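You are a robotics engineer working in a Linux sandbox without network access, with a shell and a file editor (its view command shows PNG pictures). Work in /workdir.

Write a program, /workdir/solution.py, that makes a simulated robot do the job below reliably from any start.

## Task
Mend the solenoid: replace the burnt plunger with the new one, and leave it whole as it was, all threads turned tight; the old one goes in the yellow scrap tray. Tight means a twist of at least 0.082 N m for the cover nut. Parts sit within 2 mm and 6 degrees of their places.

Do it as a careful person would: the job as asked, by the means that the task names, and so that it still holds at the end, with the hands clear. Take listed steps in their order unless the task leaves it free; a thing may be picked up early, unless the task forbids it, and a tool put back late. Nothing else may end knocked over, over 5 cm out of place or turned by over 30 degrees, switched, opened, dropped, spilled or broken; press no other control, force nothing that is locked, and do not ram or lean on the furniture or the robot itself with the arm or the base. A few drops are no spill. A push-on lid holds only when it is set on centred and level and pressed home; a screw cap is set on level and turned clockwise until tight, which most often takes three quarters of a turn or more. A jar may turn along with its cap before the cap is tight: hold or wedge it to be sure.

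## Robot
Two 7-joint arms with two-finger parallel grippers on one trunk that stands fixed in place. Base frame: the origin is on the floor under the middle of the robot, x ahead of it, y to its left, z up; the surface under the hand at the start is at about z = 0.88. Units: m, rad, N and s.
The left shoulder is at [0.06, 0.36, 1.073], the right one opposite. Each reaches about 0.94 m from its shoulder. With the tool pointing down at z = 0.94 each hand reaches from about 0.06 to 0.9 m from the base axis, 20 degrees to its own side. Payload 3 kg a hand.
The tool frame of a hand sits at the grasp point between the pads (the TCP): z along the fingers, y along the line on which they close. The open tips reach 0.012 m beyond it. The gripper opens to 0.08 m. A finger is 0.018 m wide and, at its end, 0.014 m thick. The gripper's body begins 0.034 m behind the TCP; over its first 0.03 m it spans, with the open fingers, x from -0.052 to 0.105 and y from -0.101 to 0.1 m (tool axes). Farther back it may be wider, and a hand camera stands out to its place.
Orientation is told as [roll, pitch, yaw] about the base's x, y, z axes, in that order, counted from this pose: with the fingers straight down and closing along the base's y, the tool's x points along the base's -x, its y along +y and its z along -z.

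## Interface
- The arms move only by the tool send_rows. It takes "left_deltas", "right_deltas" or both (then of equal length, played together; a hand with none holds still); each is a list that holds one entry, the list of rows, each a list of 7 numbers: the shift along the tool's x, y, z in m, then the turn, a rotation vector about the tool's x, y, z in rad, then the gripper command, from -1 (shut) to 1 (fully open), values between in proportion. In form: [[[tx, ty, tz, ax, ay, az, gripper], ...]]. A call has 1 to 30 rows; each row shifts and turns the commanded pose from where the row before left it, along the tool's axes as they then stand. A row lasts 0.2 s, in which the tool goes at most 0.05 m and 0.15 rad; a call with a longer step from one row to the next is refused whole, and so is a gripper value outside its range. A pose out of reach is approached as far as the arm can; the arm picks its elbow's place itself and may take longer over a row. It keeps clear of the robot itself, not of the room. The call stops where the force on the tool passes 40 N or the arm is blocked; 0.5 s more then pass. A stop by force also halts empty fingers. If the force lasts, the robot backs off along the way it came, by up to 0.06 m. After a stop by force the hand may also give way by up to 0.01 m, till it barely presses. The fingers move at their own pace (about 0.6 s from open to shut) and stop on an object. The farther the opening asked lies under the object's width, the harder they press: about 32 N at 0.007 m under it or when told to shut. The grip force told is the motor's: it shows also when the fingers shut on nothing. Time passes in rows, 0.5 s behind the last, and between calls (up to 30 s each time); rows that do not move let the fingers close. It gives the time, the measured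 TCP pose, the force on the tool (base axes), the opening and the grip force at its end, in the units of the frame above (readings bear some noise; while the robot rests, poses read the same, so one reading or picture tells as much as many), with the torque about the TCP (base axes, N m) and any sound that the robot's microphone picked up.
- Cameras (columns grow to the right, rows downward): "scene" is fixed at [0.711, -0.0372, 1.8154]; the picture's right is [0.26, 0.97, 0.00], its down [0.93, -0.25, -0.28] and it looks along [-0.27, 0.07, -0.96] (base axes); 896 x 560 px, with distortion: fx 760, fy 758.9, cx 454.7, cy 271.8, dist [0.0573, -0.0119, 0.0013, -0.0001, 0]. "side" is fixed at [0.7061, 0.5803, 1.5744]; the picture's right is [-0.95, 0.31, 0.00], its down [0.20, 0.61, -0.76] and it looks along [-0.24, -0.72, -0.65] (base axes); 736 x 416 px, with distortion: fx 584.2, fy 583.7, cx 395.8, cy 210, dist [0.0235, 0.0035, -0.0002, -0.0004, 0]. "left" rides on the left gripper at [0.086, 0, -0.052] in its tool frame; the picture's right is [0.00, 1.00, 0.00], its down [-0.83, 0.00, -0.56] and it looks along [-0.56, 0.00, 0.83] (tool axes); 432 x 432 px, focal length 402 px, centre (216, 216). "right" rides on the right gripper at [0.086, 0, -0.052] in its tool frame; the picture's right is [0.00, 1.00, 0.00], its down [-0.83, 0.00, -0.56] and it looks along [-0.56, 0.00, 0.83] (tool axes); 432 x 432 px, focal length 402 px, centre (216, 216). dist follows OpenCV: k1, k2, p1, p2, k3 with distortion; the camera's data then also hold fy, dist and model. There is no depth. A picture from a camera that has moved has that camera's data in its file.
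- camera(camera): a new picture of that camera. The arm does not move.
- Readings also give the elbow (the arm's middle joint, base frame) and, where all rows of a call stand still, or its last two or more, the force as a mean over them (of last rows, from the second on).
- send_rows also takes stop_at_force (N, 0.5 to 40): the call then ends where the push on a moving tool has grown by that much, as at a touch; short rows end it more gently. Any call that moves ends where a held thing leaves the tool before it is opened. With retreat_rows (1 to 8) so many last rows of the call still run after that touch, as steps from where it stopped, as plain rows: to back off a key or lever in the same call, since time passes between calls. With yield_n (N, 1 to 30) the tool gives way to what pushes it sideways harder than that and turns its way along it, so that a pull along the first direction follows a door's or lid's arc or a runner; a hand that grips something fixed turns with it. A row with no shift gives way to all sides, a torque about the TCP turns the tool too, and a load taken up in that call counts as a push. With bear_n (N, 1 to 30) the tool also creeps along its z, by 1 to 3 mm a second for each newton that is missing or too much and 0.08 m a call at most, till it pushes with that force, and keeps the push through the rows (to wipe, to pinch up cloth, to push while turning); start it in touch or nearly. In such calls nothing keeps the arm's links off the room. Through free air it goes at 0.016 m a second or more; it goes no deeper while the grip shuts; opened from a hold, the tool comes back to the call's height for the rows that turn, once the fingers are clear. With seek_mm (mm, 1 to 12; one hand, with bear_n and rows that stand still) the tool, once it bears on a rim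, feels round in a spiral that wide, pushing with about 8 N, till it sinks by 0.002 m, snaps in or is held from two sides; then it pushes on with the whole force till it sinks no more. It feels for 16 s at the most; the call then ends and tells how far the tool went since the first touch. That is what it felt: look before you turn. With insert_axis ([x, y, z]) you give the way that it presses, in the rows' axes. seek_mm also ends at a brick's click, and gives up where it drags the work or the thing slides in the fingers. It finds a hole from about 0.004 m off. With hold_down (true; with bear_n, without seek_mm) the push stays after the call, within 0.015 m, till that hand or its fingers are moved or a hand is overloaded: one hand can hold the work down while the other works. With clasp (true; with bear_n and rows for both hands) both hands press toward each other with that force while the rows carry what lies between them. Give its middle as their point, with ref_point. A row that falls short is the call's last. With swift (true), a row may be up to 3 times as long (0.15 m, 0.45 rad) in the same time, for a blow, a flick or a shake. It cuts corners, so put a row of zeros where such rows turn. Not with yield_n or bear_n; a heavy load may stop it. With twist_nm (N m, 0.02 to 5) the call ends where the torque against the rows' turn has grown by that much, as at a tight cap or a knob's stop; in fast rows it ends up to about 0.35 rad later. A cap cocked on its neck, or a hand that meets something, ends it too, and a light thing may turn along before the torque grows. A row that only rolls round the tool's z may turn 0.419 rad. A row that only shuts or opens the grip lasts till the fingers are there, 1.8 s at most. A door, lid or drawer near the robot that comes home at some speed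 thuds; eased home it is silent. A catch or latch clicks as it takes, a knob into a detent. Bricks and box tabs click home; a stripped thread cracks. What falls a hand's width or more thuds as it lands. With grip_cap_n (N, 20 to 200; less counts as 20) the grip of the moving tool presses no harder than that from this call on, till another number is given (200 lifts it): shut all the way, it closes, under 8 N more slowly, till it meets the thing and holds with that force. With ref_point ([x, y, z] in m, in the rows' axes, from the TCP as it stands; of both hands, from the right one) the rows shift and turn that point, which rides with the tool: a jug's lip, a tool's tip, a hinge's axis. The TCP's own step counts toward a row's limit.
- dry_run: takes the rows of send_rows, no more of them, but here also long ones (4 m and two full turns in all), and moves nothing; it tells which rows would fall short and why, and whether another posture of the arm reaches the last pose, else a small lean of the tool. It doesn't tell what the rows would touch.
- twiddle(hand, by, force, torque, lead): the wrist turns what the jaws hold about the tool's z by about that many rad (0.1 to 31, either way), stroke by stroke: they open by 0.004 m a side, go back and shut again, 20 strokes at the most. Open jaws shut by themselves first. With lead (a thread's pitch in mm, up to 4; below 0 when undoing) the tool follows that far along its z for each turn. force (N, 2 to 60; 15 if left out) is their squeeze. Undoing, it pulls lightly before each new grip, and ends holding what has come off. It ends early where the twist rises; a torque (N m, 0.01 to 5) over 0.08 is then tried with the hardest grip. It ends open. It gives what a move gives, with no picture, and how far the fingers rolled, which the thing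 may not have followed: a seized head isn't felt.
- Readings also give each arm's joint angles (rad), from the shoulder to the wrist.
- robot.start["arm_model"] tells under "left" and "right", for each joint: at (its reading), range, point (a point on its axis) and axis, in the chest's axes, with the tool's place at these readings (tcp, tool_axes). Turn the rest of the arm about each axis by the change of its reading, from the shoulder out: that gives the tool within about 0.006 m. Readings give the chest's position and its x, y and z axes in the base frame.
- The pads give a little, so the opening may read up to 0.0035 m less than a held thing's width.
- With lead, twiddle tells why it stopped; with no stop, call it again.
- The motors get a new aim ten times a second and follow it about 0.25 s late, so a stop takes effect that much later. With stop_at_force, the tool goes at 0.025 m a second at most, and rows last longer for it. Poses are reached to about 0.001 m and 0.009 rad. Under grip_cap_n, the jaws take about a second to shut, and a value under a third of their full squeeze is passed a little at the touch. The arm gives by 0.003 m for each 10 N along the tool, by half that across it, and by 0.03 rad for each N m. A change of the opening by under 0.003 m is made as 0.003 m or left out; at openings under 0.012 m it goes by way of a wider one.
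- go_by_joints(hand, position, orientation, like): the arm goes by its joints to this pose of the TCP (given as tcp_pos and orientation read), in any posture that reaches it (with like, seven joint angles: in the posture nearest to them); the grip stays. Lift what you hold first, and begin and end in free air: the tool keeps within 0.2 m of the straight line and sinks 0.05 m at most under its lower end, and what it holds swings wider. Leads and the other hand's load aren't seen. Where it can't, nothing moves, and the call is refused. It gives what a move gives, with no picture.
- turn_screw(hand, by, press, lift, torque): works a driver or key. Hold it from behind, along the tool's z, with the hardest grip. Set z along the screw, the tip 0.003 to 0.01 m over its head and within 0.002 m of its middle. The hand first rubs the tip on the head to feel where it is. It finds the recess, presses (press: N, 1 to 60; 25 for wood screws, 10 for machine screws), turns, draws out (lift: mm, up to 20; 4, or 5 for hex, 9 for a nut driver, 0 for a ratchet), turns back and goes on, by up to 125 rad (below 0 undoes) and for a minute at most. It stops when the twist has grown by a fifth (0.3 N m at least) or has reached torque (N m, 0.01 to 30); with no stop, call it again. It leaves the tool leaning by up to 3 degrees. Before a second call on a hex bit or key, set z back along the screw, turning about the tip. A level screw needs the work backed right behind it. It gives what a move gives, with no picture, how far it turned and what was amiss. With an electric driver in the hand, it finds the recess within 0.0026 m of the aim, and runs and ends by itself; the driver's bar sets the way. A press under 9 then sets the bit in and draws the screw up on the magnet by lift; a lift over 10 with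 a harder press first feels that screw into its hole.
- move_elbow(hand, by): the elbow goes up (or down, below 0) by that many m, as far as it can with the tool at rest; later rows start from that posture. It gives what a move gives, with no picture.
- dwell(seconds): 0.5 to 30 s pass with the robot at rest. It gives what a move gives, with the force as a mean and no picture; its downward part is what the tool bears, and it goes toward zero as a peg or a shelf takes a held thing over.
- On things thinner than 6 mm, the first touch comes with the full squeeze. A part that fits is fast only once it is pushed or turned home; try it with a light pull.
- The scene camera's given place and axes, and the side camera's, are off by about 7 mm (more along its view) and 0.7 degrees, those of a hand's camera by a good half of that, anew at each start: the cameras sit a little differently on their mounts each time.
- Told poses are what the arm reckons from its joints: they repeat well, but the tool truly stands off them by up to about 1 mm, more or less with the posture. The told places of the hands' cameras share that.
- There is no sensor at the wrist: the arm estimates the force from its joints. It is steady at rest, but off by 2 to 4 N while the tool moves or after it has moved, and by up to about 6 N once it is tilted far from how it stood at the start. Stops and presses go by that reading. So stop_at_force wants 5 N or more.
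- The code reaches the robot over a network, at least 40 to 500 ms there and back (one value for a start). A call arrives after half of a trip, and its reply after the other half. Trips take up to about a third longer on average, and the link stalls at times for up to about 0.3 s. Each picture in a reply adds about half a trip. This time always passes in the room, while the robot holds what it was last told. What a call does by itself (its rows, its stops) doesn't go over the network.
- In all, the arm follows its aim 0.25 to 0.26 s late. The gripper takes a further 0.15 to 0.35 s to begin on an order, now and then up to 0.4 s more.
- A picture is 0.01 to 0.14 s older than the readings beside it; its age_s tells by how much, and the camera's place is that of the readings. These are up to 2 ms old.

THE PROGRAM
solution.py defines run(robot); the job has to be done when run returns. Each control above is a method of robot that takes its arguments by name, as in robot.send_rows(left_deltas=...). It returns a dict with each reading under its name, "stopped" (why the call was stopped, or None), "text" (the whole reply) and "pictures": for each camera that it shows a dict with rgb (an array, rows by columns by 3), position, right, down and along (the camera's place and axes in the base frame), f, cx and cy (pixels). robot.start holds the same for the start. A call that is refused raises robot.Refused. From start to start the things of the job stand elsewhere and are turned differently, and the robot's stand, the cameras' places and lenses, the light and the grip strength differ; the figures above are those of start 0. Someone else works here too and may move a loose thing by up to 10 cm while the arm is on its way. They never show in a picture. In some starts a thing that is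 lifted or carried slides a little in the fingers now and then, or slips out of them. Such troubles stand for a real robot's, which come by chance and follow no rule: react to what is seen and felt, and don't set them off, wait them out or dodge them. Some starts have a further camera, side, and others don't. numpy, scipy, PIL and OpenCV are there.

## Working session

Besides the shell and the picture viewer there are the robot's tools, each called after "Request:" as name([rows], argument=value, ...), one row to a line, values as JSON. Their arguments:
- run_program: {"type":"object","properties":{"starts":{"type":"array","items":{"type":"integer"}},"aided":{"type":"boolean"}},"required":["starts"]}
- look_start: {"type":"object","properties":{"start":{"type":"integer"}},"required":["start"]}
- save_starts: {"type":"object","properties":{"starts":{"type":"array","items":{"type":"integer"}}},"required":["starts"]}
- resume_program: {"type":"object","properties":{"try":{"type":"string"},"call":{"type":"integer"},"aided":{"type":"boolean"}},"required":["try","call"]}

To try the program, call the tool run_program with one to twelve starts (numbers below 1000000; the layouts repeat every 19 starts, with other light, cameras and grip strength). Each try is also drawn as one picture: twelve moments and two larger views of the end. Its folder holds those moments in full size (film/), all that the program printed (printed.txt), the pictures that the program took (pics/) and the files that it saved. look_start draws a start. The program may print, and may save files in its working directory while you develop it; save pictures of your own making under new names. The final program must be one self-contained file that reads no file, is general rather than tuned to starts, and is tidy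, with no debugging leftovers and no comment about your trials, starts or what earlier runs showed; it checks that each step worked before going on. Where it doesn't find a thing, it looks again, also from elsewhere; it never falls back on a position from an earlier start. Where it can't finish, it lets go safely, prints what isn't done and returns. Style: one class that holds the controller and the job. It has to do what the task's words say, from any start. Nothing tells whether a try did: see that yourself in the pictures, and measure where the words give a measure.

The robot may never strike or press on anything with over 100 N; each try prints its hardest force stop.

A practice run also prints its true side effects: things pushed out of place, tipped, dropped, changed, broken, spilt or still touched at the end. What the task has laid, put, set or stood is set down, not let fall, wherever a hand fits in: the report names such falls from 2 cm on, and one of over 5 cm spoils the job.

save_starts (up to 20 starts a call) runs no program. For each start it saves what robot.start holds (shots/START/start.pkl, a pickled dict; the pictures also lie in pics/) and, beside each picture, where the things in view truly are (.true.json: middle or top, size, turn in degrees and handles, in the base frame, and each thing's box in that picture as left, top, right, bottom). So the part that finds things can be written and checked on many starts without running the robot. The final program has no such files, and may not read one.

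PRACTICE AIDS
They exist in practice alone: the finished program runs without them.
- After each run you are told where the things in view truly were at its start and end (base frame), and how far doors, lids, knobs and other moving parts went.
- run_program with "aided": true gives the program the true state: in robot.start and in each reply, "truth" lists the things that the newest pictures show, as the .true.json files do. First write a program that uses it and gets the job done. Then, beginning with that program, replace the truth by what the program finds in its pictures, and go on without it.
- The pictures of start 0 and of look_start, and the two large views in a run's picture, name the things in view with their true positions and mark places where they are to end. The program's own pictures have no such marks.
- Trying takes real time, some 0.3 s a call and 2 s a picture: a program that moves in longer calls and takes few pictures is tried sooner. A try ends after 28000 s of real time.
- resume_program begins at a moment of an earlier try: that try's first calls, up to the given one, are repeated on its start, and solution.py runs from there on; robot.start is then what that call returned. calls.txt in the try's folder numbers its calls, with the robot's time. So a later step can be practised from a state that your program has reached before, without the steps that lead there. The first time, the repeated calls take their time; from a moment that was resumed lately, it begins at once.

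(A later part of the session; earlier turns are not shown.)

```bash
cd /workdir; sed -n 1130,1480p solution.py
```

```text
        yield self.on_solenoid(0.08)
        yield from sorted(ring, key=lambda place: apart(place, near))
        yield from outward(self.tray.pose, np.array([[-0.022, 0, 0], [0.022, 0, 0]]))
        for view in islice(self.lookouts(near), 3, None) if item.kind.colour else ():
            places = colour_places(view, item.kind, self.table)
            yield from (place for place in places if apart(place, self.shoulder) < 0.9)

    def examine(self, item, place):
        """Looks at a place from three sides, past the solenoid. Gives the pose that fits best; it is sure from 1 up."""
        def is_hidden(turn):
            eye = place[:2] - 0.05 * heading(self.azimuth(place) + turn)
            return place[2] < self.table + 0.05 and apart(eye, self.solenoid.pose.t) < 0.05

        kind, turns = item.kind, sorted((1.1, -0.1, -1.3, -2.3, -3.2, 1.7), key=is_hidden)[:3]
        views = [self.look_at(place, 0.22, turn) for turn in sorted(turns)]
        if kind.tilts:
            sunk = place[2] > self.table + 0.05 and kind is not NUT
            fit = fit_by_edges(views, kind, place, np.arange(-0.04, 0.001, 0.005) if sunk else (0.0, STEP_UP))
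            sureness = fit.quality / GOOD_EDGES * (kind is NUT or shows_orange(views, fit) == (kind is NEW))
        else:
            fit = fit_by_colour(views, kind, place, self.solenoid.pose, self.table)
            sureness = fit.quality / GOOD_OVERLAP
        if tilt_of(fit) < (0.2 if kind.tilts else 0.07) and fit.t[2] < self.table + 0.003:
            fit = upright(at_height(middle_of(kind, fit), self.table), yaw_of(fit))
        twins = [other.pose for other in self.parts if other.pose and other is not item and other.kind is kind]
        fit.quality = sureness * all(apart(fit.t, pose.t) > 0.009 for pose in twins)
        return fit

    def find_fallen(self, item, near):
        """The first sure fit among the places where a part may be, or else the best of the nearly sure ones."""
        tried, fits = [], []
        for place in self.suspects(item, self.solenoid.pose.t if near is None else near):
            if all(np.linalg.norm(place - other) > 0.018 for other in tried):
                tried.append(place)
                fits.append(self.examine(item, place))
                if fits[-1].quality > 1:
                    break
        return max((fit for fit in fits if fit.quality > 0.8), key=lambda fit: fit.quality, default=None)

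    def search(self, item):
        """Finds an item that isn't where it was last seen."""
        before, name = item.pose, item.kind.name
        if item.kind.portable:
            item.pose, item.lost_at = None, middle_of(item.kind, before) if before else item.lost_at
            fit = self.find_fallen(item, item.lost_at)
            item.kind = ON_ITS_BACK.get(name, item.usual) if fit and tilt_of(fit) > 1.9 else item.usual
        else:
            fit = next((fit for view in self.lookouts(before and before.t) for fit in self.sightings(item, view)), None)
        if not fit:
            raise Failure(f'the {name} is nowhere to be seen')
        item.pose, item.lost_at = counted_on(fit, before, item.kind) if item is self.solenoid and before else fit, None

    def look_again(self, item, view):
        if not self.see(item, view):
            self.search(item)

    def approach(self, item, plan, opening=None):
        """Goes above the item until it is seen at rest. plan gives the hand's position, yaw and lean from its pose."""
        for _ in range(2 * TRIES):
            before = item.pose
            self.travel(*plan(before), opening)
            if not self.see(item, self.look()):
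                self.search(item)
                if item.kind.portable and not self.is_handy(item):
                    raise Setback(f'the {item.kind.name} has been moved')
            elif apart(item.pose.t, before.t) < 0.008:
                return plan(item.pose)
        raise Failure(f'the {item.kind.name} is not seen twice in one place')

    # ------------------------------------------------------------ getting ready

    def prepare(self):
        self.park_right_hand()
        view = self.look_from_above()
        for item in (self.solenoid, self.tray, self.new):
            item.pose = next(iter(self.sightings(item, view)), None)
        for item in (self.solenoid, self.tray):
            if not item.pose:
                self.search(item)
        self.attempt(self.calibrate)
        self.survey()
        self.set_aside(self.new)
        for item in (self.cover, self.shield, *self.nuts):
            self.choose_spot(item)

    def calibrate(self):
        """Finds how the camera truly sits on the hand, and the table's height, from views round the solenoid."""
        views = []
        for distance, turn, lean, opening in CALIBRATION_VIEWS:
            self.grip(opening)
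            views.append(self.look_at(self.solenoid.pose.t + 0.08 * UP, distance, turn, lean))
            if len(views) == 2:
                self.mount = mount_by_fingers(views, self.mount)
                views[1].camera = compose(views[1].tool, self.mount)
            if len(views) <= 2:
                seen = self.sightings(self.solenoid, views[-1])
                self.solenoid.pose = seen[0] if seen else self.solenoid.pose
        for _ in range(2):
            for view in views:
                view.camera = compose(view.tool, self.mount)
            fits = [line_up(view, CLOSED, self.solenoid.pose) for view in views]
            if not all(fit and fit.quality > GOOD_FIT and apart(fit.t, fits[0].t) < 0.006 for fit in fits):
                self.search(self.solenoid)
                raise Setback('the views of the solenoid disagree')
            self.mount, self.solenoid.pose = mount_by_solenoid(views, fits, self.mount)
        self.table = self.solenoid.pose.t[2]

    def survey(self):
        """Maps the table on a zigzag from the tray to well past the solenoid."""
        self.grip(0.08)
        known = [(item, radius, height) for item, radius, height
                 in ((self.solenoid, 0.065, 0.0), (self.tray, 0.07, 0.03), (self.new, 0.035, 0.0)) if item.pose]
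        angles = [self.azimuth(item.pose.t) for item, _, _ in known]
        radius = np.clip(apart(self.solenoid.pose.t, self.shoulder) + 0.03, 0.55, 0.66)
        sweep = np.arange(min(angles) - 0.1, max(angles[0] + 0.65, max(angles) + 0.1, 0.4), 0.07 / radius)
        points = [at_height(self.shoulder[:2] + (radius + 0.035 * (-1) ** number) * heading(angle), self.table)
                  for number, angle in enumerate(sweep)]
        self.surveyed = [(point, self.look_over(point)) for point in points]
        self.map = map_table([view for _, view in self.surveyed], self.table, np.mean(points, 0))
        for item, radius, height in known:
            item.pose.t[2] = self.table
            self.map.heights[apart(self.map.cells, item.pose.t) < radius] = height
        # Big things may bulge out over the table that shows at their feet.
        cores = cv2.erode(self.map.heights * (self.map.heights > 0.15), np.ones((21, 21)))
        self.map.heights = np.maximum(self.map.heights, cv2.dilate(cores, np.ones((41, 41))))

    # ------------------------------------------------------------ handling parts

    def attempt(self, action, *arguments):
        """Tries an action until it works. Each one takes up from whatever state the parts are in."""
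        for number in range(ATTEMPTS):
            try:
                if number:
                    self.draw_clear()
                return action(*arguments)
            except Setback as setback:
                print(f'Trying again: {setback}.')
        raise Failure('it went wrong at every try')

    def draw_clear(self):
        """Gets the hand up and empty: it lets go of what is fast, and lays down what it carries."""
        if not self.held and self.readings['left_grip_force'] > 5:
            self.grip(self.readings['left_finger_gap'] + 0.005)
        self.rise(max(self.cruising_height() - self.tool().t[2], 0.0), 0.01)
        if self.held:
            self.lay_down()

    def carried(self):
        return compose(self.tool(), self.held.pose)

    def hand_position(self, foot, yaw, lean):
        """Where the TCP has to be for the held part's foot to be at this place."""
        return foot - tool_axes(yaw, lean) @ self.held.pose.t

    def resting_grasp(self, place, yaw, lean):
        """Where the TCP has to be for the held part to rest with its middle over this place."""
        pose = compose(frame(np.zeros(3), tool_axes(yaw, lean)), self.held.pose)
        return place - at_height(middle_of(self.held.kind, pose), hull(self.held.kind, pose)[:, 2].min())

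    def note_miss(self, item):
        """A part that the fingers twice don't find in its place on the solenoid has to be searched for."""
        item.fitted, item.lost_at = item.fitted and item.lost_at is None, self.tool().t
        raise Setback(f'the fingers missed the {item.kind.name}')

    def close_on(self, item):
        self.grip(SHUT)
        if abs(self.readings['left_finger_gap'] - item.kind.width) > 2.5 * MM:
            self.note_miss(item)

    def take_hold(self, item, pose):
        """Shuts the fingers on the item, which has this pose; they draw it to their middle."""
        self.close_on(item)
        self.held = grasp_outcome(item.kind, pose, *self.attitude())
        self.held.item, self.held.kind, self.held.pose = item, item.kind, relative(self.tool(), pose)
        self.held.pose.t[1] = 0.0
        item.pose, item.fitted, item.lost_at, item.barred = None, False, None, []

    def lower(self, position, yaw, lean=0.0, step=0.005):
        """Goes down there until the hand feels something; gives how far above the place it ended."""
        for _ in range(3):
            before = self.tool().t[2]
            if self.move(position, yaw, lean, step, stop_at_force=TOUCH) or self.tool().t[2] < position[2] + 0.008:
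                break
            if before - self.tool().t[2] < 2 * MM:
                break
        return self.tool().t[2] - position[2]

    def descend_on(self, item, position, yaw, lean, step=0.005):
        if self.lower(position, yaw, lean, step) > 0.003:
            item.barred.append((yaw, lean))
            self.blocked.append(Record(t=position))
            raise Setback(f'the hand met something on its way to the {item.kind.name}')

    def upright_yaws(self, item):
        start = yaw_of(item.pose) + np.pi if item.kind.period else item.yaw or 0.0
        return start + np.arange(0, TURN, item.kind.period or TURN / 24)

    def is_standing(self, item):
        return tilt_of(item.pose) < 0.01 and item.pose.t[2] < self.table + 0.01

    def is_handy(self, item):
        """Whether the item stands on its spot, or elsewhere on the table with room for the upright hand to take it."""
        grasp = item.pose.t + item.kind.grip * UP
        options = self.attitudes(grasp, self.upright_yaws(item), [0.0]) if self.is_standing(item) else []
        on_spot = item.spot and apart(item.pose.t, item.spot.t) < 0.012
        return not item.barred and any(on_spot or self.crowding(grasp, *option, item) < 30 for option in options)

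    def pick_up(self, item):
        """Takes a handy item from the table, and measures how it sits in the fingers."""
        kind = item.kind

        def plan(pose):
            grasp = at_height(pose.t, self.table + kind.grip)
            liked = self.azimuth(grasp) if item.yaw is None else item.yaw
            return grasp, *self.choose_attitude(grasp, self.upright_yaws(item), liked, item=item)

        grasp, yaw, lean = self.approach(item, plan, kind.width + 0.012)
        self.descend_on(item, grasp + 0.045 * UP, yaw, lean)
        if not self.see(item, self.look()) or apart(item.pose.t, grasp) > 0.004:
            raise Setback(f'the {kind.name} is no longer under the hand')
        yaw += wrap(yaw_of(item.pose) + np.pi - yaw, kind.period) if kind.period else 0.0
        grasp = at_height(item.pose.t, grasp[2])
        self.descend_on(item, grasp + 0.022 * UP, yaw, lean)
        self.descend_on(item, grasp, yaw, lean)
        self.take_hold(item, item.pose)
        self.held.mark = self.held_part(self.look())
        if kind is not NUT and self.held.mark.quality > GOOD_FIT:
            self.held.pose = self.held.mark
        self.rise(0.025, 0.008)

    def pick_up_anyhow(self, item):
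        """Takes a part that is toppled, tilted, hemmed in or far off, with the hand leaning as it must."""
        def cost(option):
            yaw, lean = option
            outcome = grasp_outcome(kind, pose, yaw, lean)
            crowding = self.crowding(leaning_grasp(kind, pose, yaw, lean), yaw, lean, item)
            barred = sum(abs(wrap(yaw - old[0])) < 0.5 and abs(lean - old[1]) < 0.2 for old in item.barred)
            left_over = 2 * abs(outcome.slant - outcome.lean) if outcome.stands else 9
            from_below = abs(outcome.slant) > 1.65 and not kind.upturned
            skew = (4 if kind is NUT else 40) * outcome.skew ** 2 + outcome.skew
            ease = abs(lean) + abs(outcome.lean) + 0.2 * abs(yaw - self.azimuth(pose.t))
            return np.sqrt(crowding) + 12 * barred + left_over + 100 * from_below + skew + ease

        if item.kind.colour and self.is_standing(item):
            self.look_again(item, self.look_at(middle_of(item.kind, item.pose), 0.2))
        kind, pose = item.kind, item.pose
        yaws = bearing(pose.R[:, 2]) + np.arange(24) * TURN / 24
        if kind.upturned and kind.period:
            yaws = self.upright_yaws(item) + np.pi
        options = self.attitudes(outward(pose, kind.handle * UP), yaws, LEANS[:4] if kind.upturned else LEANS)
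        if not options or min(map(cost, options)) > 100:
            raise Failure(f'the {kind.name} lies where the hand cannot take it')
        yaw, lean = min(options, key=cost)
        grasp = leaning_grasp(kind, pose, yaw, lean)
        if not self.travel(grasp, yaw, lean, kind.width + 0.015):
            item.barred.append((yaw, lean))
            raise Setback(f'the arm does not get above the {kind.name}')
        item.pose, item.lost_at = None, middle_of(kind, pose)
        self.descend_on(item, grasp + 0.015 * UP, yaw, lean)
        self.descend_on(item, grasp, yaw, lean, 0.003)
        self.take_hold(item, pose)
        self.rise(0.025, 0.008)

    def held_part(self, view):
        """How the held part appears to sit in the fingers, if it stands as it did."""
        kind, pose = self.held.kind, self.carried()
        if kind is NUT:
            top, quality = nut_near(view, pose.t + NUT.centre * UP, 0.004)
            fit = frame(top - NUT.centre * UP, pose.R)
        else:
            fit = refine(view, kind.model, pose, standing_slack(kind, 0.001), (8, 4, 3, 2))
            quality = fit.quality
        seen = relative(view.tool, fit)
        seen.quality = quality
        return seen

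    def check_hold(self, view):
        seen = self.held_part(view)
        slide, turn = (seen.t - self.held.mark.t)[::2], yaw_of(relative(self.held.mark, seen))
        if np.linalg.norm(slide) > 1.6 * MM or abs(turn) > 0.03 or seen.quality < 0.5 * self.held.mark.quality:
            raise Setback(f'the {self.held.kind.name} slid in the fingers')

    def touch_down(self, place, yaw, lean):
        """Lowers the held part until it rests at this place; tells whether it got there."""
        position = self.resting_grasp(place, yaw, lean)
        return (self.lower(position + 0.016 * UP, yaw, lean) < 0.004
                and self.lower(position - 0.006 * UP, yaw, lean, 0.002) < 0.018)

    def let_go(self, play):
        width, self.held = self.held.kind.width, None
        self.grip(width + play)
        self.send(5 * [row(self.opening, (0, 0, -WITHDRAWAL / 5))])

    def lay_down(self):
        """Sets the held part down on its spot, standing if it can be, and makes sure where it is."""
        held, item = self.held, self.held.item
        self.choose_spot(item)
        place, yaw, lean = item.spot.t, item.spot.yaw, held.lean
        if not (self.travel(self.resting_grasp(place, yaw, lean), yaw, lean) and self.touch_down(place, yaw, lean)):
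            self.blocked.append(item.spot)
            raise Setback(f'something is in the way of the {item.kind.name}')
        if item.kind.upturned:
            # Drawn toward the hand with its edge pressed on the table, the part tips between the pads.
            self.move(self.tool().t + at_height(np.sign(lean) * DRAG * heading(yaw), -0.006), yaw, lean, 0.003)
        item.pose, item.yaw = upright(place, yaw_of(self.carried())), yaw
        self.let_go(0.012)
        if held.stands and not item.kind.upturned:
            self.look_again(item, self.look_at(place, 0.2) if lean else self.look())
        else:
            self.search(item)

    # ------------------------------------------------------------ at the solenoid

    def on_solenoid(self, height, stud=None):
        return outward(self.solenoid.pose, at_height(np.zeros(2) if stud is None else STUDS[stud] * MM, height))

    def work_yaw(self):
        return self.side + wrap(yaw_of(self.solenoid.pose) - self.side, STROKE)

    def approach_solenoid(self, stud=None, turn=0.0, opening=None):
        """Goes above a stud with the fingers beside the dome, or above the middle with them between the studs."""
        def plan(pose):
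            place, yaw = self.on_solenoid(0.095, stud), yaw_of(pose) + np.pi
            if stud is None:
                liked = self.azimuth(place) if self.solenoid.yaw is None else self.solenoid.yaw
                self.side = self.solenoid.yaw = self.choose_attitude(place, yaw + np.arange(3) * TURN / 3, liked)[0]
            else:
                yaw += stud * TURN / 3
                self.side = self.choose_attitude(place, [yaw, yaw + np.pi], yaw, swing=STROKE / 2)[0]
            return place, self.side + turn, 0.0

        self.move(at_height(self.approach(self.solenoid, plan, opening)[0], self.cruising_height()), self.side + turn)

    def watch_solenoid(self):
        """Follows the solenoid's small shifts from close by."""
        view, before = self.look(), self.solenoid.pose
        if not self.see(self.solenoid, view) or apart(self.solenoid.pose.t, before.t) > 0.006:
            raise Setback('the solenoid is not where it was')
        return view

    def reach_into(self, height, opening, stud=None, turn=0.0):
        """Brings the open fingers down round a part of the solenoid; gives how far above that height they stopped."""
        self.approach_solenoid(stud, turn, opening)
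        self.lower(self.on_solenoid(0.125, stud), self.work_yaw() + turn)
        self.watch_solenoid()
        self.move(self.on_solenoid(0.112, stud), self.work_yaw() + turn, step=0.01)
        return self.lower(self.on_solenoid(height, stud), self.work_yaw() + turn, step=0.003)

    def take_out(self, item):
        """Lifts a part off the solenoid."""
        kind = item.kind
```

```bash
cd /workdir; sed -n 1480,1721p solution.py; ls runs/041_start326 runs/041_start326/pics | head -30; ls runs/041_start326/pics | wc -l
```

```text
        kind = item.kind
        if kind is NUT:
            self.unscrew(item)
            pose = upright(self.on_solenoid(kind.home, item.stud), self.attitude()[0])
        else:
            short = self.reach_into(kind.take, kind.opening)
            pose = upright(self.on_solenoid(kind.home + max(short - 0.003, 0.0)), yaw_of(self.solenoid.pose))
        self.take_hold(item, pose)
        if not self.rise(kind.mouth - kind.home + 0.004, 0.004, stop_at_force=12):
            self.held, item.fitted = None, True
            raise Setback(f'the {kind.name} is caught')
        if item is self.cover:
            self.solenoid.kind = OPEN

    def seat(self, view, stud):
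        """Where the held part has to go, by the studs: the seal and the cover have some play on them."""
        closed = self.solenoid.kind is CLOSED
        model = (unmeasured(SEAL_MODEL + (cover_model(77, False) if closed else []))
                 + stud_model(80 if closed else 77, [stud] if closed else range(3)))
        slack = np.array([0.5 * MM, 0.5 * MM, 1e-5, 1e-5, 1e-5, 1e-5 if closed else 0.012])
        fit = refine(view, model, self.solenoid.pose, slack, (4, 3, 2), self.hidden())
        return upright(outward(fit, at_height(np.zeros(2) if stud is None else STUDS[stud] * MM, 0.0)), yaw_of(fit))

    def insert(self, turn=0.0):
        """Slips the held part into its place with light, straight tries round the spot where it ought to enter."""
        kind, stud = self.held.kind, self.held.item.stud
        self.approach_solenoid(stud, turn)
        yaw = self.work_yaw() + turn
        goal = max(kind.home - 0.003, ABOVE_SEAL - self.held.pose.t[2])
        for number, probe in enumerate(PROBES):
            if number % 4 == 0:
                self.move(self.hand_position(self.on_solenoid(0.108, stud), yaw, 0.0), yaw, step=0.015)
                view = self.watch_solenoid()
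                self.check_hold(view)
                seat = self.seat(view, stud)
                if kind is COVER:
                    yaw = self.attitude()[0] + wrap(yaw_of(seat) - yaw_of(self.carried()), kind.period)
            aim = seat.t + upright(seat.t, yaw).R @ at_height(probe, 0.0) * (0.7 * MM if kind is NUT else 1.2 * MM)
            for height in (0.007, 0.004, 0.002):
                self.lower(self.hand_position(aim + (kind.mouth + height) * UP, yaw, 0.0), yaw)
            self.lower(self.hand_position(aim + goal * UP, yaw, 0.0), yaw, step=0.0015)
            if self.carried().t[2] < seat.t[2] + max(goal, kind.home) + 0.003:
                return
            self.rise(0.004)
        raise Setback(f'the {kind.name} does not go in')

    def put_in(self, item):
        """Fits the new plunger, the shield or the cover."""
        self.fetch(item)
        self.insert()
        item.fitted = True
        self.let_go(0.007)
        self.solenoid.kind = CLOSED if item is self.cover else OPEN
        if not self.is_home(item):
            raise Setback(f'the {item.kind.name} does not sit in its place')

    def set_aside(self, item):
        """Sees to it that the item is off the solenoid, in a known place."""
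        if item.fitted:
            self.take_out(item)
            self.lay_down()
        elif not item.pose:
            self.search(item)
        if item.pose.t[2] > self.table + 0.04:
            self.pick_up_anyhow(item)
            self.lay_down()

    def fetch(self, item):
        """Picks the item up with the hand upright, after setting it down anew if need be; scrap only has to stand."""
        for _ in range(TRIES):
            self.set_aside(item)
            if item.kind is not BURNT and self.is_handy(item):
                return self.pick_up(item)
            is_fit_for_tray = item.kind is BURNT and self.is_standing(item)
            self.pick_up_anyhow(item)
            if is_fit_for_tray:
                return
            self.lay_down()
        raise Failure(f'the {item.kind.name} cannot be stood up within reach')

    def is_home(self, item):
        view = self.watch_solenoid()
        home = upright(self.on_solenoid(item.kind.home), yaw_of(self.solenoid.pose))
        around = [Record(**{**vars(solid), 'z': solid.z - item.kind.home}) for solid in unmeasured(OPEN.model)]
        fit = refine(view, item.kind.model + around, home, standing_slack(item.kind), (8, 4, 3, 2))
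        return fit.quality > 0.3 and np.linalg.norm(fit.t - home.t) < 2.5 * MM

    # ------------------------------------------------------------ the nuts

    def grip_height(self, nut):
        return NUT.home + NUT.grip + (np.clip(nut.raised, 0, THREAD_STROKES) - THREAD_STROKES) * PITCH / 6

    def reach_round(self, nut, turn):
        if self.reach_into(self.grip_height(nut), NUT.opening, nut.stud, turn) > 0.003:
            self.note_miss(nut)

    def centre_on(self, nut, way):
        self.move(self.on_solenoid(self.grip_height(nut), nut.stud), self.work_yaw() + way * STROKE / 2, step=0.01)

    def strokes(self, nut, count, way):
        """Turns the nut clockwise (way 1) or back (-1); the loose solenoid creeps, so the hand centres itself often."""
        roll = np.array([0, 0, way * STROKE / 3])
        stroke = [row(SHUT)] + 3 * [row(SHUT, turn=roll)] + [row(NUT.opening)] + 3 * [row(NUT.opening, turn=-roll)]
        for done in range(0, count, 7):
            self.centre_on(nut, way)
            nut.raised -= way * min(count - done, 7)
            self.send(min(count - done, 7) * stroke)
            self.watch_solenoid()

    def is_loose(self, nut, way):
        """Pulls lightly on the nut: the hand rises only if it comes along."""
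        self.centre_on(nut, way)
        self.close_on(nut)
        before = self.tool().t[2]
        self.rise(2 * MM)
        self.send([row(SHUT)])
        loose = self.tool().t[2] - before > 0.6 * MM
        self.send([row(SHUT, (0, 0, 2 * MM)), row(NUT.opening)])
        return loose

    def unscrew(self, nut):
        self.reach_round(nut, -STROKE / 2 if nut.raised else 0.0)
        if not nut.raised:
            nut.raised = 1
            self.send([row(SHUT)] + 3 * [row(SHUT, turn=(0, 0, -STROKE / 6))] + [row(NUT.opening)])
        self.strokes(nut, THREAD_STROKES + 2 - nut.raised, -1)
        for _ in range(TRIES):
            if self.is_loose(nut, -1):
                return
            self.strokes(nut, 3, -1)
        raise Setback('the nut does not come off')

    def start_nut(self, nut):
        """Sets the nut on its stud and turns it until the thread holds it."""
        self.fetch(nut)
        self.insert(STROKE / 2)
        self.held, self.opening, nut.fitted, nut.raised = None, NUT.opening, True, THREAD_STROKES - 1
        self.send([row(SHUT, (0, 0, 0.5 * MM))] + 8 * [row(SHUT, turn=(0, 0, STROKE / 8))] + [row(NUT.opening)])
        self.strokes(nut, 7, 1)
        if self.is_loose(nut, 1):
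            nut.raised = THREAD_STROKES + 2
            raise Setback('the nut has not taken the thread')

    def twist(self, angle, torque):
        """Turns the nut on by up to this angle; tells whether the torque was reached."""
        self.grip(SHUT)
        self.readings = self.robot.twiddle(hand='left', by=angle, force=30, torque=torque, lead=PITCH / MM)
        self.opening = NUT.opening
        return 'rose to the torque' in self.readings['text']

    def is_tight(self):
        """Gives a snug nut its last twists. A weak grip rides up on its corners before that torque is reached."""
        if self.twist(0.3, TIGHT):
            self.twist(0.1, TIGHT + 0.02)
            return True
        self.grip(SHUT)
        gap = self.readings['left_finger_gap']
        self.grip(NUT.opening)
        return gap > NUT.width + 0.45 * MM

    def screw_on(self, nut):
        if nut.fitted and nut.raised < THREAD_STROKES:
            self.reach_round(nut, STROKE / 2)
        else:
            self.start_nut(nut)
        self.strokes(nut, nut.raised - 2, 1)
        for _ in range(TRIES):
            self.centre_on(nut, 1)
            if self.twist(STROKE, SNUG) and self.is_tight():
                self.rise(0.03, 0.01)
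                return
            nut.raised -= 1
            self.watch_solenoid()
        raise Setback('the nut does not draw tight')

    # ------------------------------------------------------------ the job

    def tray_is_in_place(self, view):
        """Whether the tray's outline and the yellow in the view cover much the same."""
        yellow = colour_maps(view, 'yellow')[0]
        outline = paint(view, [hull(TRAY, self.tray.pose)], np.zeros_like(yellow), 1)
        paint(view, self.hidden() + finger_hulls(view), outline, 0)
        return (yellow * outline).sum() > 0.5 * np.maximum(yellow, outline).sum()

    def scrap_plunger(self):
        def plan(pose):
            """The plunger stays as upright as the arm's reach allows."""
            liked = self.azimuth(pose.t)
            place = pose.t + at_height(-0.015 * heading(liked), STEP_UP)
            for lean in np.arange(self.held.lean, -0.75, -0.1):
                grasp = self.resting_grasp(place, liked, lean)
                if self.attitudes(grasp, [liked], [lean]):
                    break
            return place, *self.choose_attitude(grasp, liked + 0.3 * np.arange(-3, 4), liked, [lean])

        (self.take_out if self.burnt.fitted else self.fetch)(self.burnt)
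        for _ in range(TRIES):
            place, yaw, lean = self.approach(self.tray, plan)
            self.travel(self.resting_grasp(place, yaw, lean), yaw, lean)
            if self.touch_down(place, yaw, lean) and self.tray_is_in_place(self.look()):
                break
        else:
            raise Setback('the plunger does not get down into the tray')
        self.burnt.pose = self.carried()
        self.let_go(0.012)

    def steps(self):
        return ([('find the parts', self.prepare)]
                + [(f'take off cover nut {nut.stud + 1}', self.set_aside, nut) for nut in self.nuts]
                + [(f'take off the {item.kind.name}', self.set_aside, item) for item in (self.cover, self.shield)]
                + [('put the burnt plunger in the scrap tray', self.scrap_plunger)]
                + [(f'fit the {item.kind.name}', self.put_in, item) for item in (self.new, self.shield, self.cover)]
                + [(f'screw on cover nut {nut.stud + 1}', self.screw_on, nut) for nut in self.nuts])

    def mend(self):
        steps = self.steps()
        try:
            while steps:
                self.attempt(*steps[0][1:])
                steps.pop(0)
            print('The solenoid is mended.')
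        except (Failure, self.robot.Refused) as reason:
            print(f'Giving up: {reason}. Not done: ' + '; '.join(step[0] for step in steps) + '.')
        try:
            self.attempt(self.leave)
        except (Failure, self.robot.Refused) as reason:
            print(f'The hand stays where it is: {reason}.')

    def leave(self):
        """Ends with the hand empty and clear. A part for which no spot is found is set down on what is beneath it."""
        try:
            self.attempt(self.draw_clear)
        except Failure:
            if self.held:
                self.lower(at_height(self.tool().t, self.table + 0.01), *self.attitude())
                self.let_go(0.012)
        self.park()


def run(robot):
    SolenoidRepair(robot).mend()
runs/041_start326:
calls.txt
film
film.png
pics
printed.txt
solution.py

runs/041_start326/pics:
000_left.json
000_left.png
000_right.json
000_right.png
000_scene.json
000_scene.png
000_side.json
000_side.png
004_scene.json
004_scene.png
007_left.json
007_left.png
011_left.json
011_left.png
016_left.json
016_left.png
022_left.json
022_left.png
028_left.json
028_left.png
034_left.json
254
```

```bash
cd /workdir; grep -H "the cover \(is\|has\|sl\|does\|lies\)" runs/03[3-9]_*/printed.txt runs/041*/printed.txt; awk '{print}' runs/041_start326/calls.txt | grep -n camera | awk '{printf "%s:%s ", $1,$2} END{print ""}' | cut -c1-2500; sed -n 775,801p solution.py
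```

```text
runs/033_start205/printed.txt:Trying again: the cover slipped out of the fingers.
runs/033_start210/printed.txt:Trying again: the cover slipped out of the fingers.
runs/036_start203/printed.txt:Trying again: the cover slipped out of the fingers.
runs/036_start214/printed.txt:Trying again: the cover slid in the fingers.
runs/036_start222/printed.txt:Trying again: the cover slid in the fingers.
runs/037_start301/printed.txt:Trying again: the cover slipped out of the fingers.
runs/037_start302/printed.txt:Trying again: the cover slipped out of the fingers.
runs/037_start304/printed.txt:Trying again: the cover slid in the fingers.
runs/037_start305/printed.txt:Trying again: the cover slipped out of the fingers.
runs/039_start321/printed.txt:Trying again: the cover slid in the fingers.
runs/041_start326/printed.txt:Trying again: the cover is no longer under the hand.
runs/041_start326/printed.txt:Trying again: the cover has been moved.
3:3:5.2 6:6:9.4 9:9:12.4 13:13:18.8 18:18:24.8 23:23:31.1 28:28:37.3 31:31:45.8 33:33:47.3 35:35:49.0 37:37:50.5 39:39:52.0 41:41:53.5 43:43:54.9 45:45:56.4 47:47:57.9 49:49:59.4 51:51:60.9 53:53:62.4 55:55:70.5 58:58:73.8 65:65:102.3 69:69:122.7 73:73:144.1 77:77:165.4 81:81:186.5 84:84:193.0 98:98:218.3 101:101:222.7 104:104:226.0 111:111:254.1 115:115:275.5 119:119:296.2 123:123:317.9 127:127:339.1 130:130:345.6 144:144:369.6 147:147:373.4 150:150:376.5 157:157:404.8 161:161:426.0 165:165:447.2 169:169:468.4 173:173:489.3 176:176:496.4 190:190:519.9 193:193:524.9 196:196:528.2 207:207:550.8 210:210:555.5 213:213:558.9 224:224:581.6 227:227:586.8 230:230:589.9 237:237:602.0 239:239:604.1 241:241:607.6 243:243:609.8 247:247:618.4 252:252:625.5 254:254:626.9 256:256:630.0 260:260:635.0 264:264:641.0 267:267:643.0 274:274:654.1 277:277:658.6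 279:279:663.3 283:283:668.1 287:287:675.0 290:290:677.1 297:297:686.6 300:300:690.6 302:302:695.5 305:305:699.5 307:307:701.1 309:309:704.4 312:312:708.4 315:315:712.3 319:319:721.3 335:335:763.9 338:338:769.2 340:340:774.2 344:344:779.5 348:348:785.1 351:351:787.5 358:358:797.8 361:361:802.4 363:363:807.5 367:367:812.3 371:371:819.1 374:374:821.4 383:383:852.3 392:392:878.5 396:396:899.5 400:400:920.5 404:404:935.7 408:408:944.3 412:412:954.3 423:423:999.1 425:425:1004.0 429:429:1008.8 433:433:1016.6 436:436:1019.0 445:445:1049.5 454:454:1075.9 458:458:1096.8 462:462:1118.2 466:466:1134.5 470:470:1143.1 474:474:1153.2 485:485:1192.2 487:487:1197.1 491:491:1202.2 495:495:1208.4 498:498:1210.7 507:507:1241.7 516:516:1267.5 520:520:1288.5 524:524:1310.2 528:528:1325.9 532:532:1334.5 536:536:1344.6 
# ---------------------------------------------------------------- the robot

SHOULDER = np.array([0.06, 0.36, 0.0])      # the left one, from the chest
WRIST_REACH = 0.695
ROLL_MIDDLE, ROLL_SPAN = -0.8, 2.55         # the hand's yaws, counted from the way the arm points
PARKING = {'left': (0.40, 0.45, 1.25), 'right': (0.45, -0.40, 1.40)}
GRIPPER = np.array([[x, y, z] for x in np.arange(-0.06, 0.111, 0.01) for y in np.arange(-0.11, 0.111, 0.01)
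                    for z in (-0.034, -0.08, -0.15)
                    if (x < 0.055 or abs(y) < 0.045) and (z > -0.1 or np.hypot(x, y) < 0.07)])
FINGER = np.array([[x, y, z] for x in (-9, 9) for y, z in ((2, 10), (14, 10), (18, -8), (28, -20))]) * MM
WRIST = at_height(np.r_[circle(0.07), circle(0.035)], -0.06)
CRUISE, LOOKOUT = 0.16, 0.18    # heights of the TCP over the table: between places, and to look about
WITHDRAWAL = 0.05       # how far the fingers draw back from what they have let go
DRAG = 0.036            # how far they drag a part that is to tip over
ABOVE_SEAL = 0.0915     # lowest height at which the fingers open without catching the seal
RIGHTING = 0.7          # the hand's lean as it takes a lying part that is to be stood up
OVERTURNING = 1.2       # its greatest lean, as it stands a part that was upside down on its edge
LEANS = (-0.45, -0.3, -0.15, 0.0, 0.2, 0.45, RIGHTING, 0.85)
TOUCH = 6.0             # N
SHUT = 0.0
STROKE = TURN / 6       # the dome leaves the fingers room for a sixth of a turn
THREAD_STROKES, PITCH = 36, 1 * MM
SNUG, TIGHT = 0.12, 0.19    # N m; well over the 0.082 that the nuts need
TRIES, ATTEMPTS = 8, 16
PROBES = [(0, 0), (1, 0), (-1, 0), (0.5, 0.9), (-0.5, -0.9), (0.5, -0.9), (-0.5, 0.9), (0, 0), (2, 0), (-2, 0),
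          (1.5, 0.9), (-1.5, -0.9), (1.5, -0.9), (-1.5, 0.9), (0, 1.8), (0, -1.8)]
```

```bash
cd /workdir; ls src dev my | head -150; cat dev/hooks.py | head -120
```

```text
dev:
base.py
drop.py
e1.py
e10.py
e11.py
e12.py
e2.py
e3.py
e4.py
e5.py
e6.py
e7.py
e8.py
e9.py
flip.py
hooks.py
r1.py
r2.py
state.py
x1.py

my:
a.png
b.png
b4_0.txt
b4_1.txt
c.png
c1.txt
cache
m.png
m0.png
m0.txt
m1.png
m1.txt
m2.png
m2.txt
m3.txt
map168.png
o1.txt
o2.txt
scenes0.png
scenes12.png
scenes18.png
scenes6.png
solution_027.py
solution_033.py
solution_036_final.py

src:
a_geom.py
b_parts.py
c_vision.py
d_find.py
e_job.py


import pickle, traceback
np.set_printoptions(precision=2, suppress=True, linewidth=200)
class Spy:
    def __init__(s, robot): s.r = robot; s.start = robot.start; s.Refused = robot.Refused; s.log = []; s.last = robot.start; s.owner = None; s.n = 0; s.tag = ''; s.out = open('trace.txt', 'w')
    def __getattr__(s, name):
        def call(**kw):
            o = getattr(s.r, name)(**kw); s.n += 1
            if 'left_tcp_pos' in o: s.last = o
            for l in o['text'].split('\n'):
                if 'ound' in l and 'round' not in l: s.say('SOUND', l[:120])
            if o.get('stopped') and 'as much as' not in o['stopped'] and name != 'twiddle': s.say('STOP', o['stopped'][:130])
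            if o.get('stopped') and 'as much as' in o['stopped'] and kw.get('stop_at_force') and o['left_tcp_pos'][2] > 0.985: s.say('TOUCH', o['left_tcp_pos'], o['left_contact_force'])
            if name == 'camera':
                c = kw['camera']; pic = dict(o['pictures'][c]); pic['rgb'] = cv2.imencode('.png', pic['rgb'])[1]
                s.log.append(dict(tag=s.tag, cam=c, pic=pic, truth=o.get('truth'), call=s.n, mount=(s.owner.mount.t, s.owner.mount.R), read={k: v for k, v in s.last.items() if k not in ('pictures', 'text', 'truth', 'arm_model')}))
            return o
        return call
    def say(s, *a): print('%4.0f c%d p%d' % (s.last['time'], s.n, len(s.log) - 1), *[round(x, 4) if isinstance(x, float) else x for x in a], file=s.out, flush=True)
class Dev(SolenoidRepair):
    def trace(s, *a):
        if a[0] == 'STEP': s.robot.tag = a[1]
        s.robot.say(*[float(x) if isinstance(x, np.floating) else x for x in a])
def run(robot):
    spy = Spy(robot); job = spy.owner = Dev(spy)
    try: job.mend()
    finally:
        m = job.map
        pickle.dump(spy.log, open('log.pkl', 'wb'))
        pickle.dump(dict(map=m and dict(corner=m.corner, room=np.float16(m.room), heights=np.float16(m.heights)), table=job.table, spots=[(i.kind.name, i.spot.t, i.spot.yaw) for i in (job.cover, job.shield, job.new, *job.nuts) if i.spot]), open('state.pkl', 'wb'))
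```

```bash
cd /workdir; python - <<'E'
import cv2,glob,numpy as np,os,json
fs=sorted(glob.glob('runs/041_start326/pics/*_left.png'))
ids=[int(os.path.basename(f)[:3]) for f in fs]
print(ids)
E
sed -n 196,216p runs/041_start326/calls.txt | tr '\n' ';'; echo; sed -n 280,325p runs/041_start326/calls.txt | tr '\n' ';'
```

```text
[0, 7, 11, 16, 22, 28, 34, 38, 40, 42, 44, 47, 49, 51, 53, 56, 58, 60, 62, 65, 68, 78, 84, 90, 96, 101, 105, 121, 124, 128, 136, 141, 146, 151, 156, 159, 175, 178, 181, 189, 194, 198, 203, 208, 211, 226, 229, 232, 244, 247, 250, 262, 265, 268, 275, 277, 280, 282, 286, 291, 293, 295, 299, 304, 307, 314, 317, 319, 323, 328, 331, 338, 341, 343, 346, 348, 350, 353, 357, 361, 378, 381, 383, 387, 391, 394, 402, 405, 407, 411, 415, 418, 428, 437, 442, 446, 450, 455, 459, 471, 473, 477, 481, 484, 494, 503, 507, 512, 516, 520, 524, 536, 538, 542, 546, 549, 559, 568, 572, 577, 581, 585, 589]
196 528.2 s camera;197 529.4 s send_rows;198 531.3 s send_rows;199 533.0 s send_rows;200 534.9 s send_rows;201 536.3 s send_rows;202 539.1 s send_rows;203 545.0 s send_rows;204 547.9 s send_rows;205 549.0 s send_rows;206 550.6 s send_rows;207 550.8 s camera;208 552.5 s send_rows;209 555.4 s send_rows;210 555.5 s camera;211 556.5 s send_rows;212 558.7 s send_rows;213 558.9 s camera;214 560.1 s send_rows;215 562.3 s send_rows;216 563.6 s send_rows;
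280 665.1 s send_rows;281 666.7 s send_rows;282 668.0 s send_rows;283 668.1 s camera;284 669.7 s send_rows;285 671.5 s send_rows;286 674.8 s send_rows;287 675.0 s camera;288 675.9 s send_rows;289 677.0 s send_rows;290 677.1 s camera;291 678.7 s send_rows;292 679.6 s send_rows;293 680.4 s send_rows;294 683.3 s send_rows;295 684.8 s send_rows;296 686.5 s send_rows;297 686.6 s camera;298 687.6 s send_rows;299 690.5 s send_rows;300 690.6 s camera;301 695.4 s send_rows;302 695.5 s camera;303 698.5 s send_rows;304 699.3 s send_rows;305 699.5 s camera;306 701.0 s send_rows;307 701.1 s camera;308 704.3 s send_rows;309 704.4 s camera;310 707.2 s send_rows;311 708.2 s send_rows;312 708.4 s camera;313 709.5 s send_rows;314 712.1 s send_rows;315 712.3 s camera;316 717.6 s send_rows;317 720.1 s send_rows;318 721.2 s send_rows;319 721.3 s camera;320 723.0 s send_rows;321 727.0 s send_rows;322 732.9 s send_rows;323 734.7 s send_rows;324 736.5 s send_rows;325 737.9 s send_rows;
```

```bash
cd /workdir; python - <<'E'
import cv2,numpy as np
ids=[232,244,247,338,341,343,346,348,350,353,357,361,378,381,383,387,391,394]
ims=[]
for i in ids:
    im=cv2.resize(cv2.imread(f'runs/041_start326/pics/{i:03d}_left.png'),(260,260),interpolation=cv2.INTER_AREA)
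    cv2.putText(im,str(i),(4,16),0,0.55,(255,255,255),2); ims.append(im)
cv2.imwrite('my/cov326.png',np.vstack([np.hstack(ims[r*6:r*6+6]) for r in range(3)]))
E
```

```text
(no output)
```

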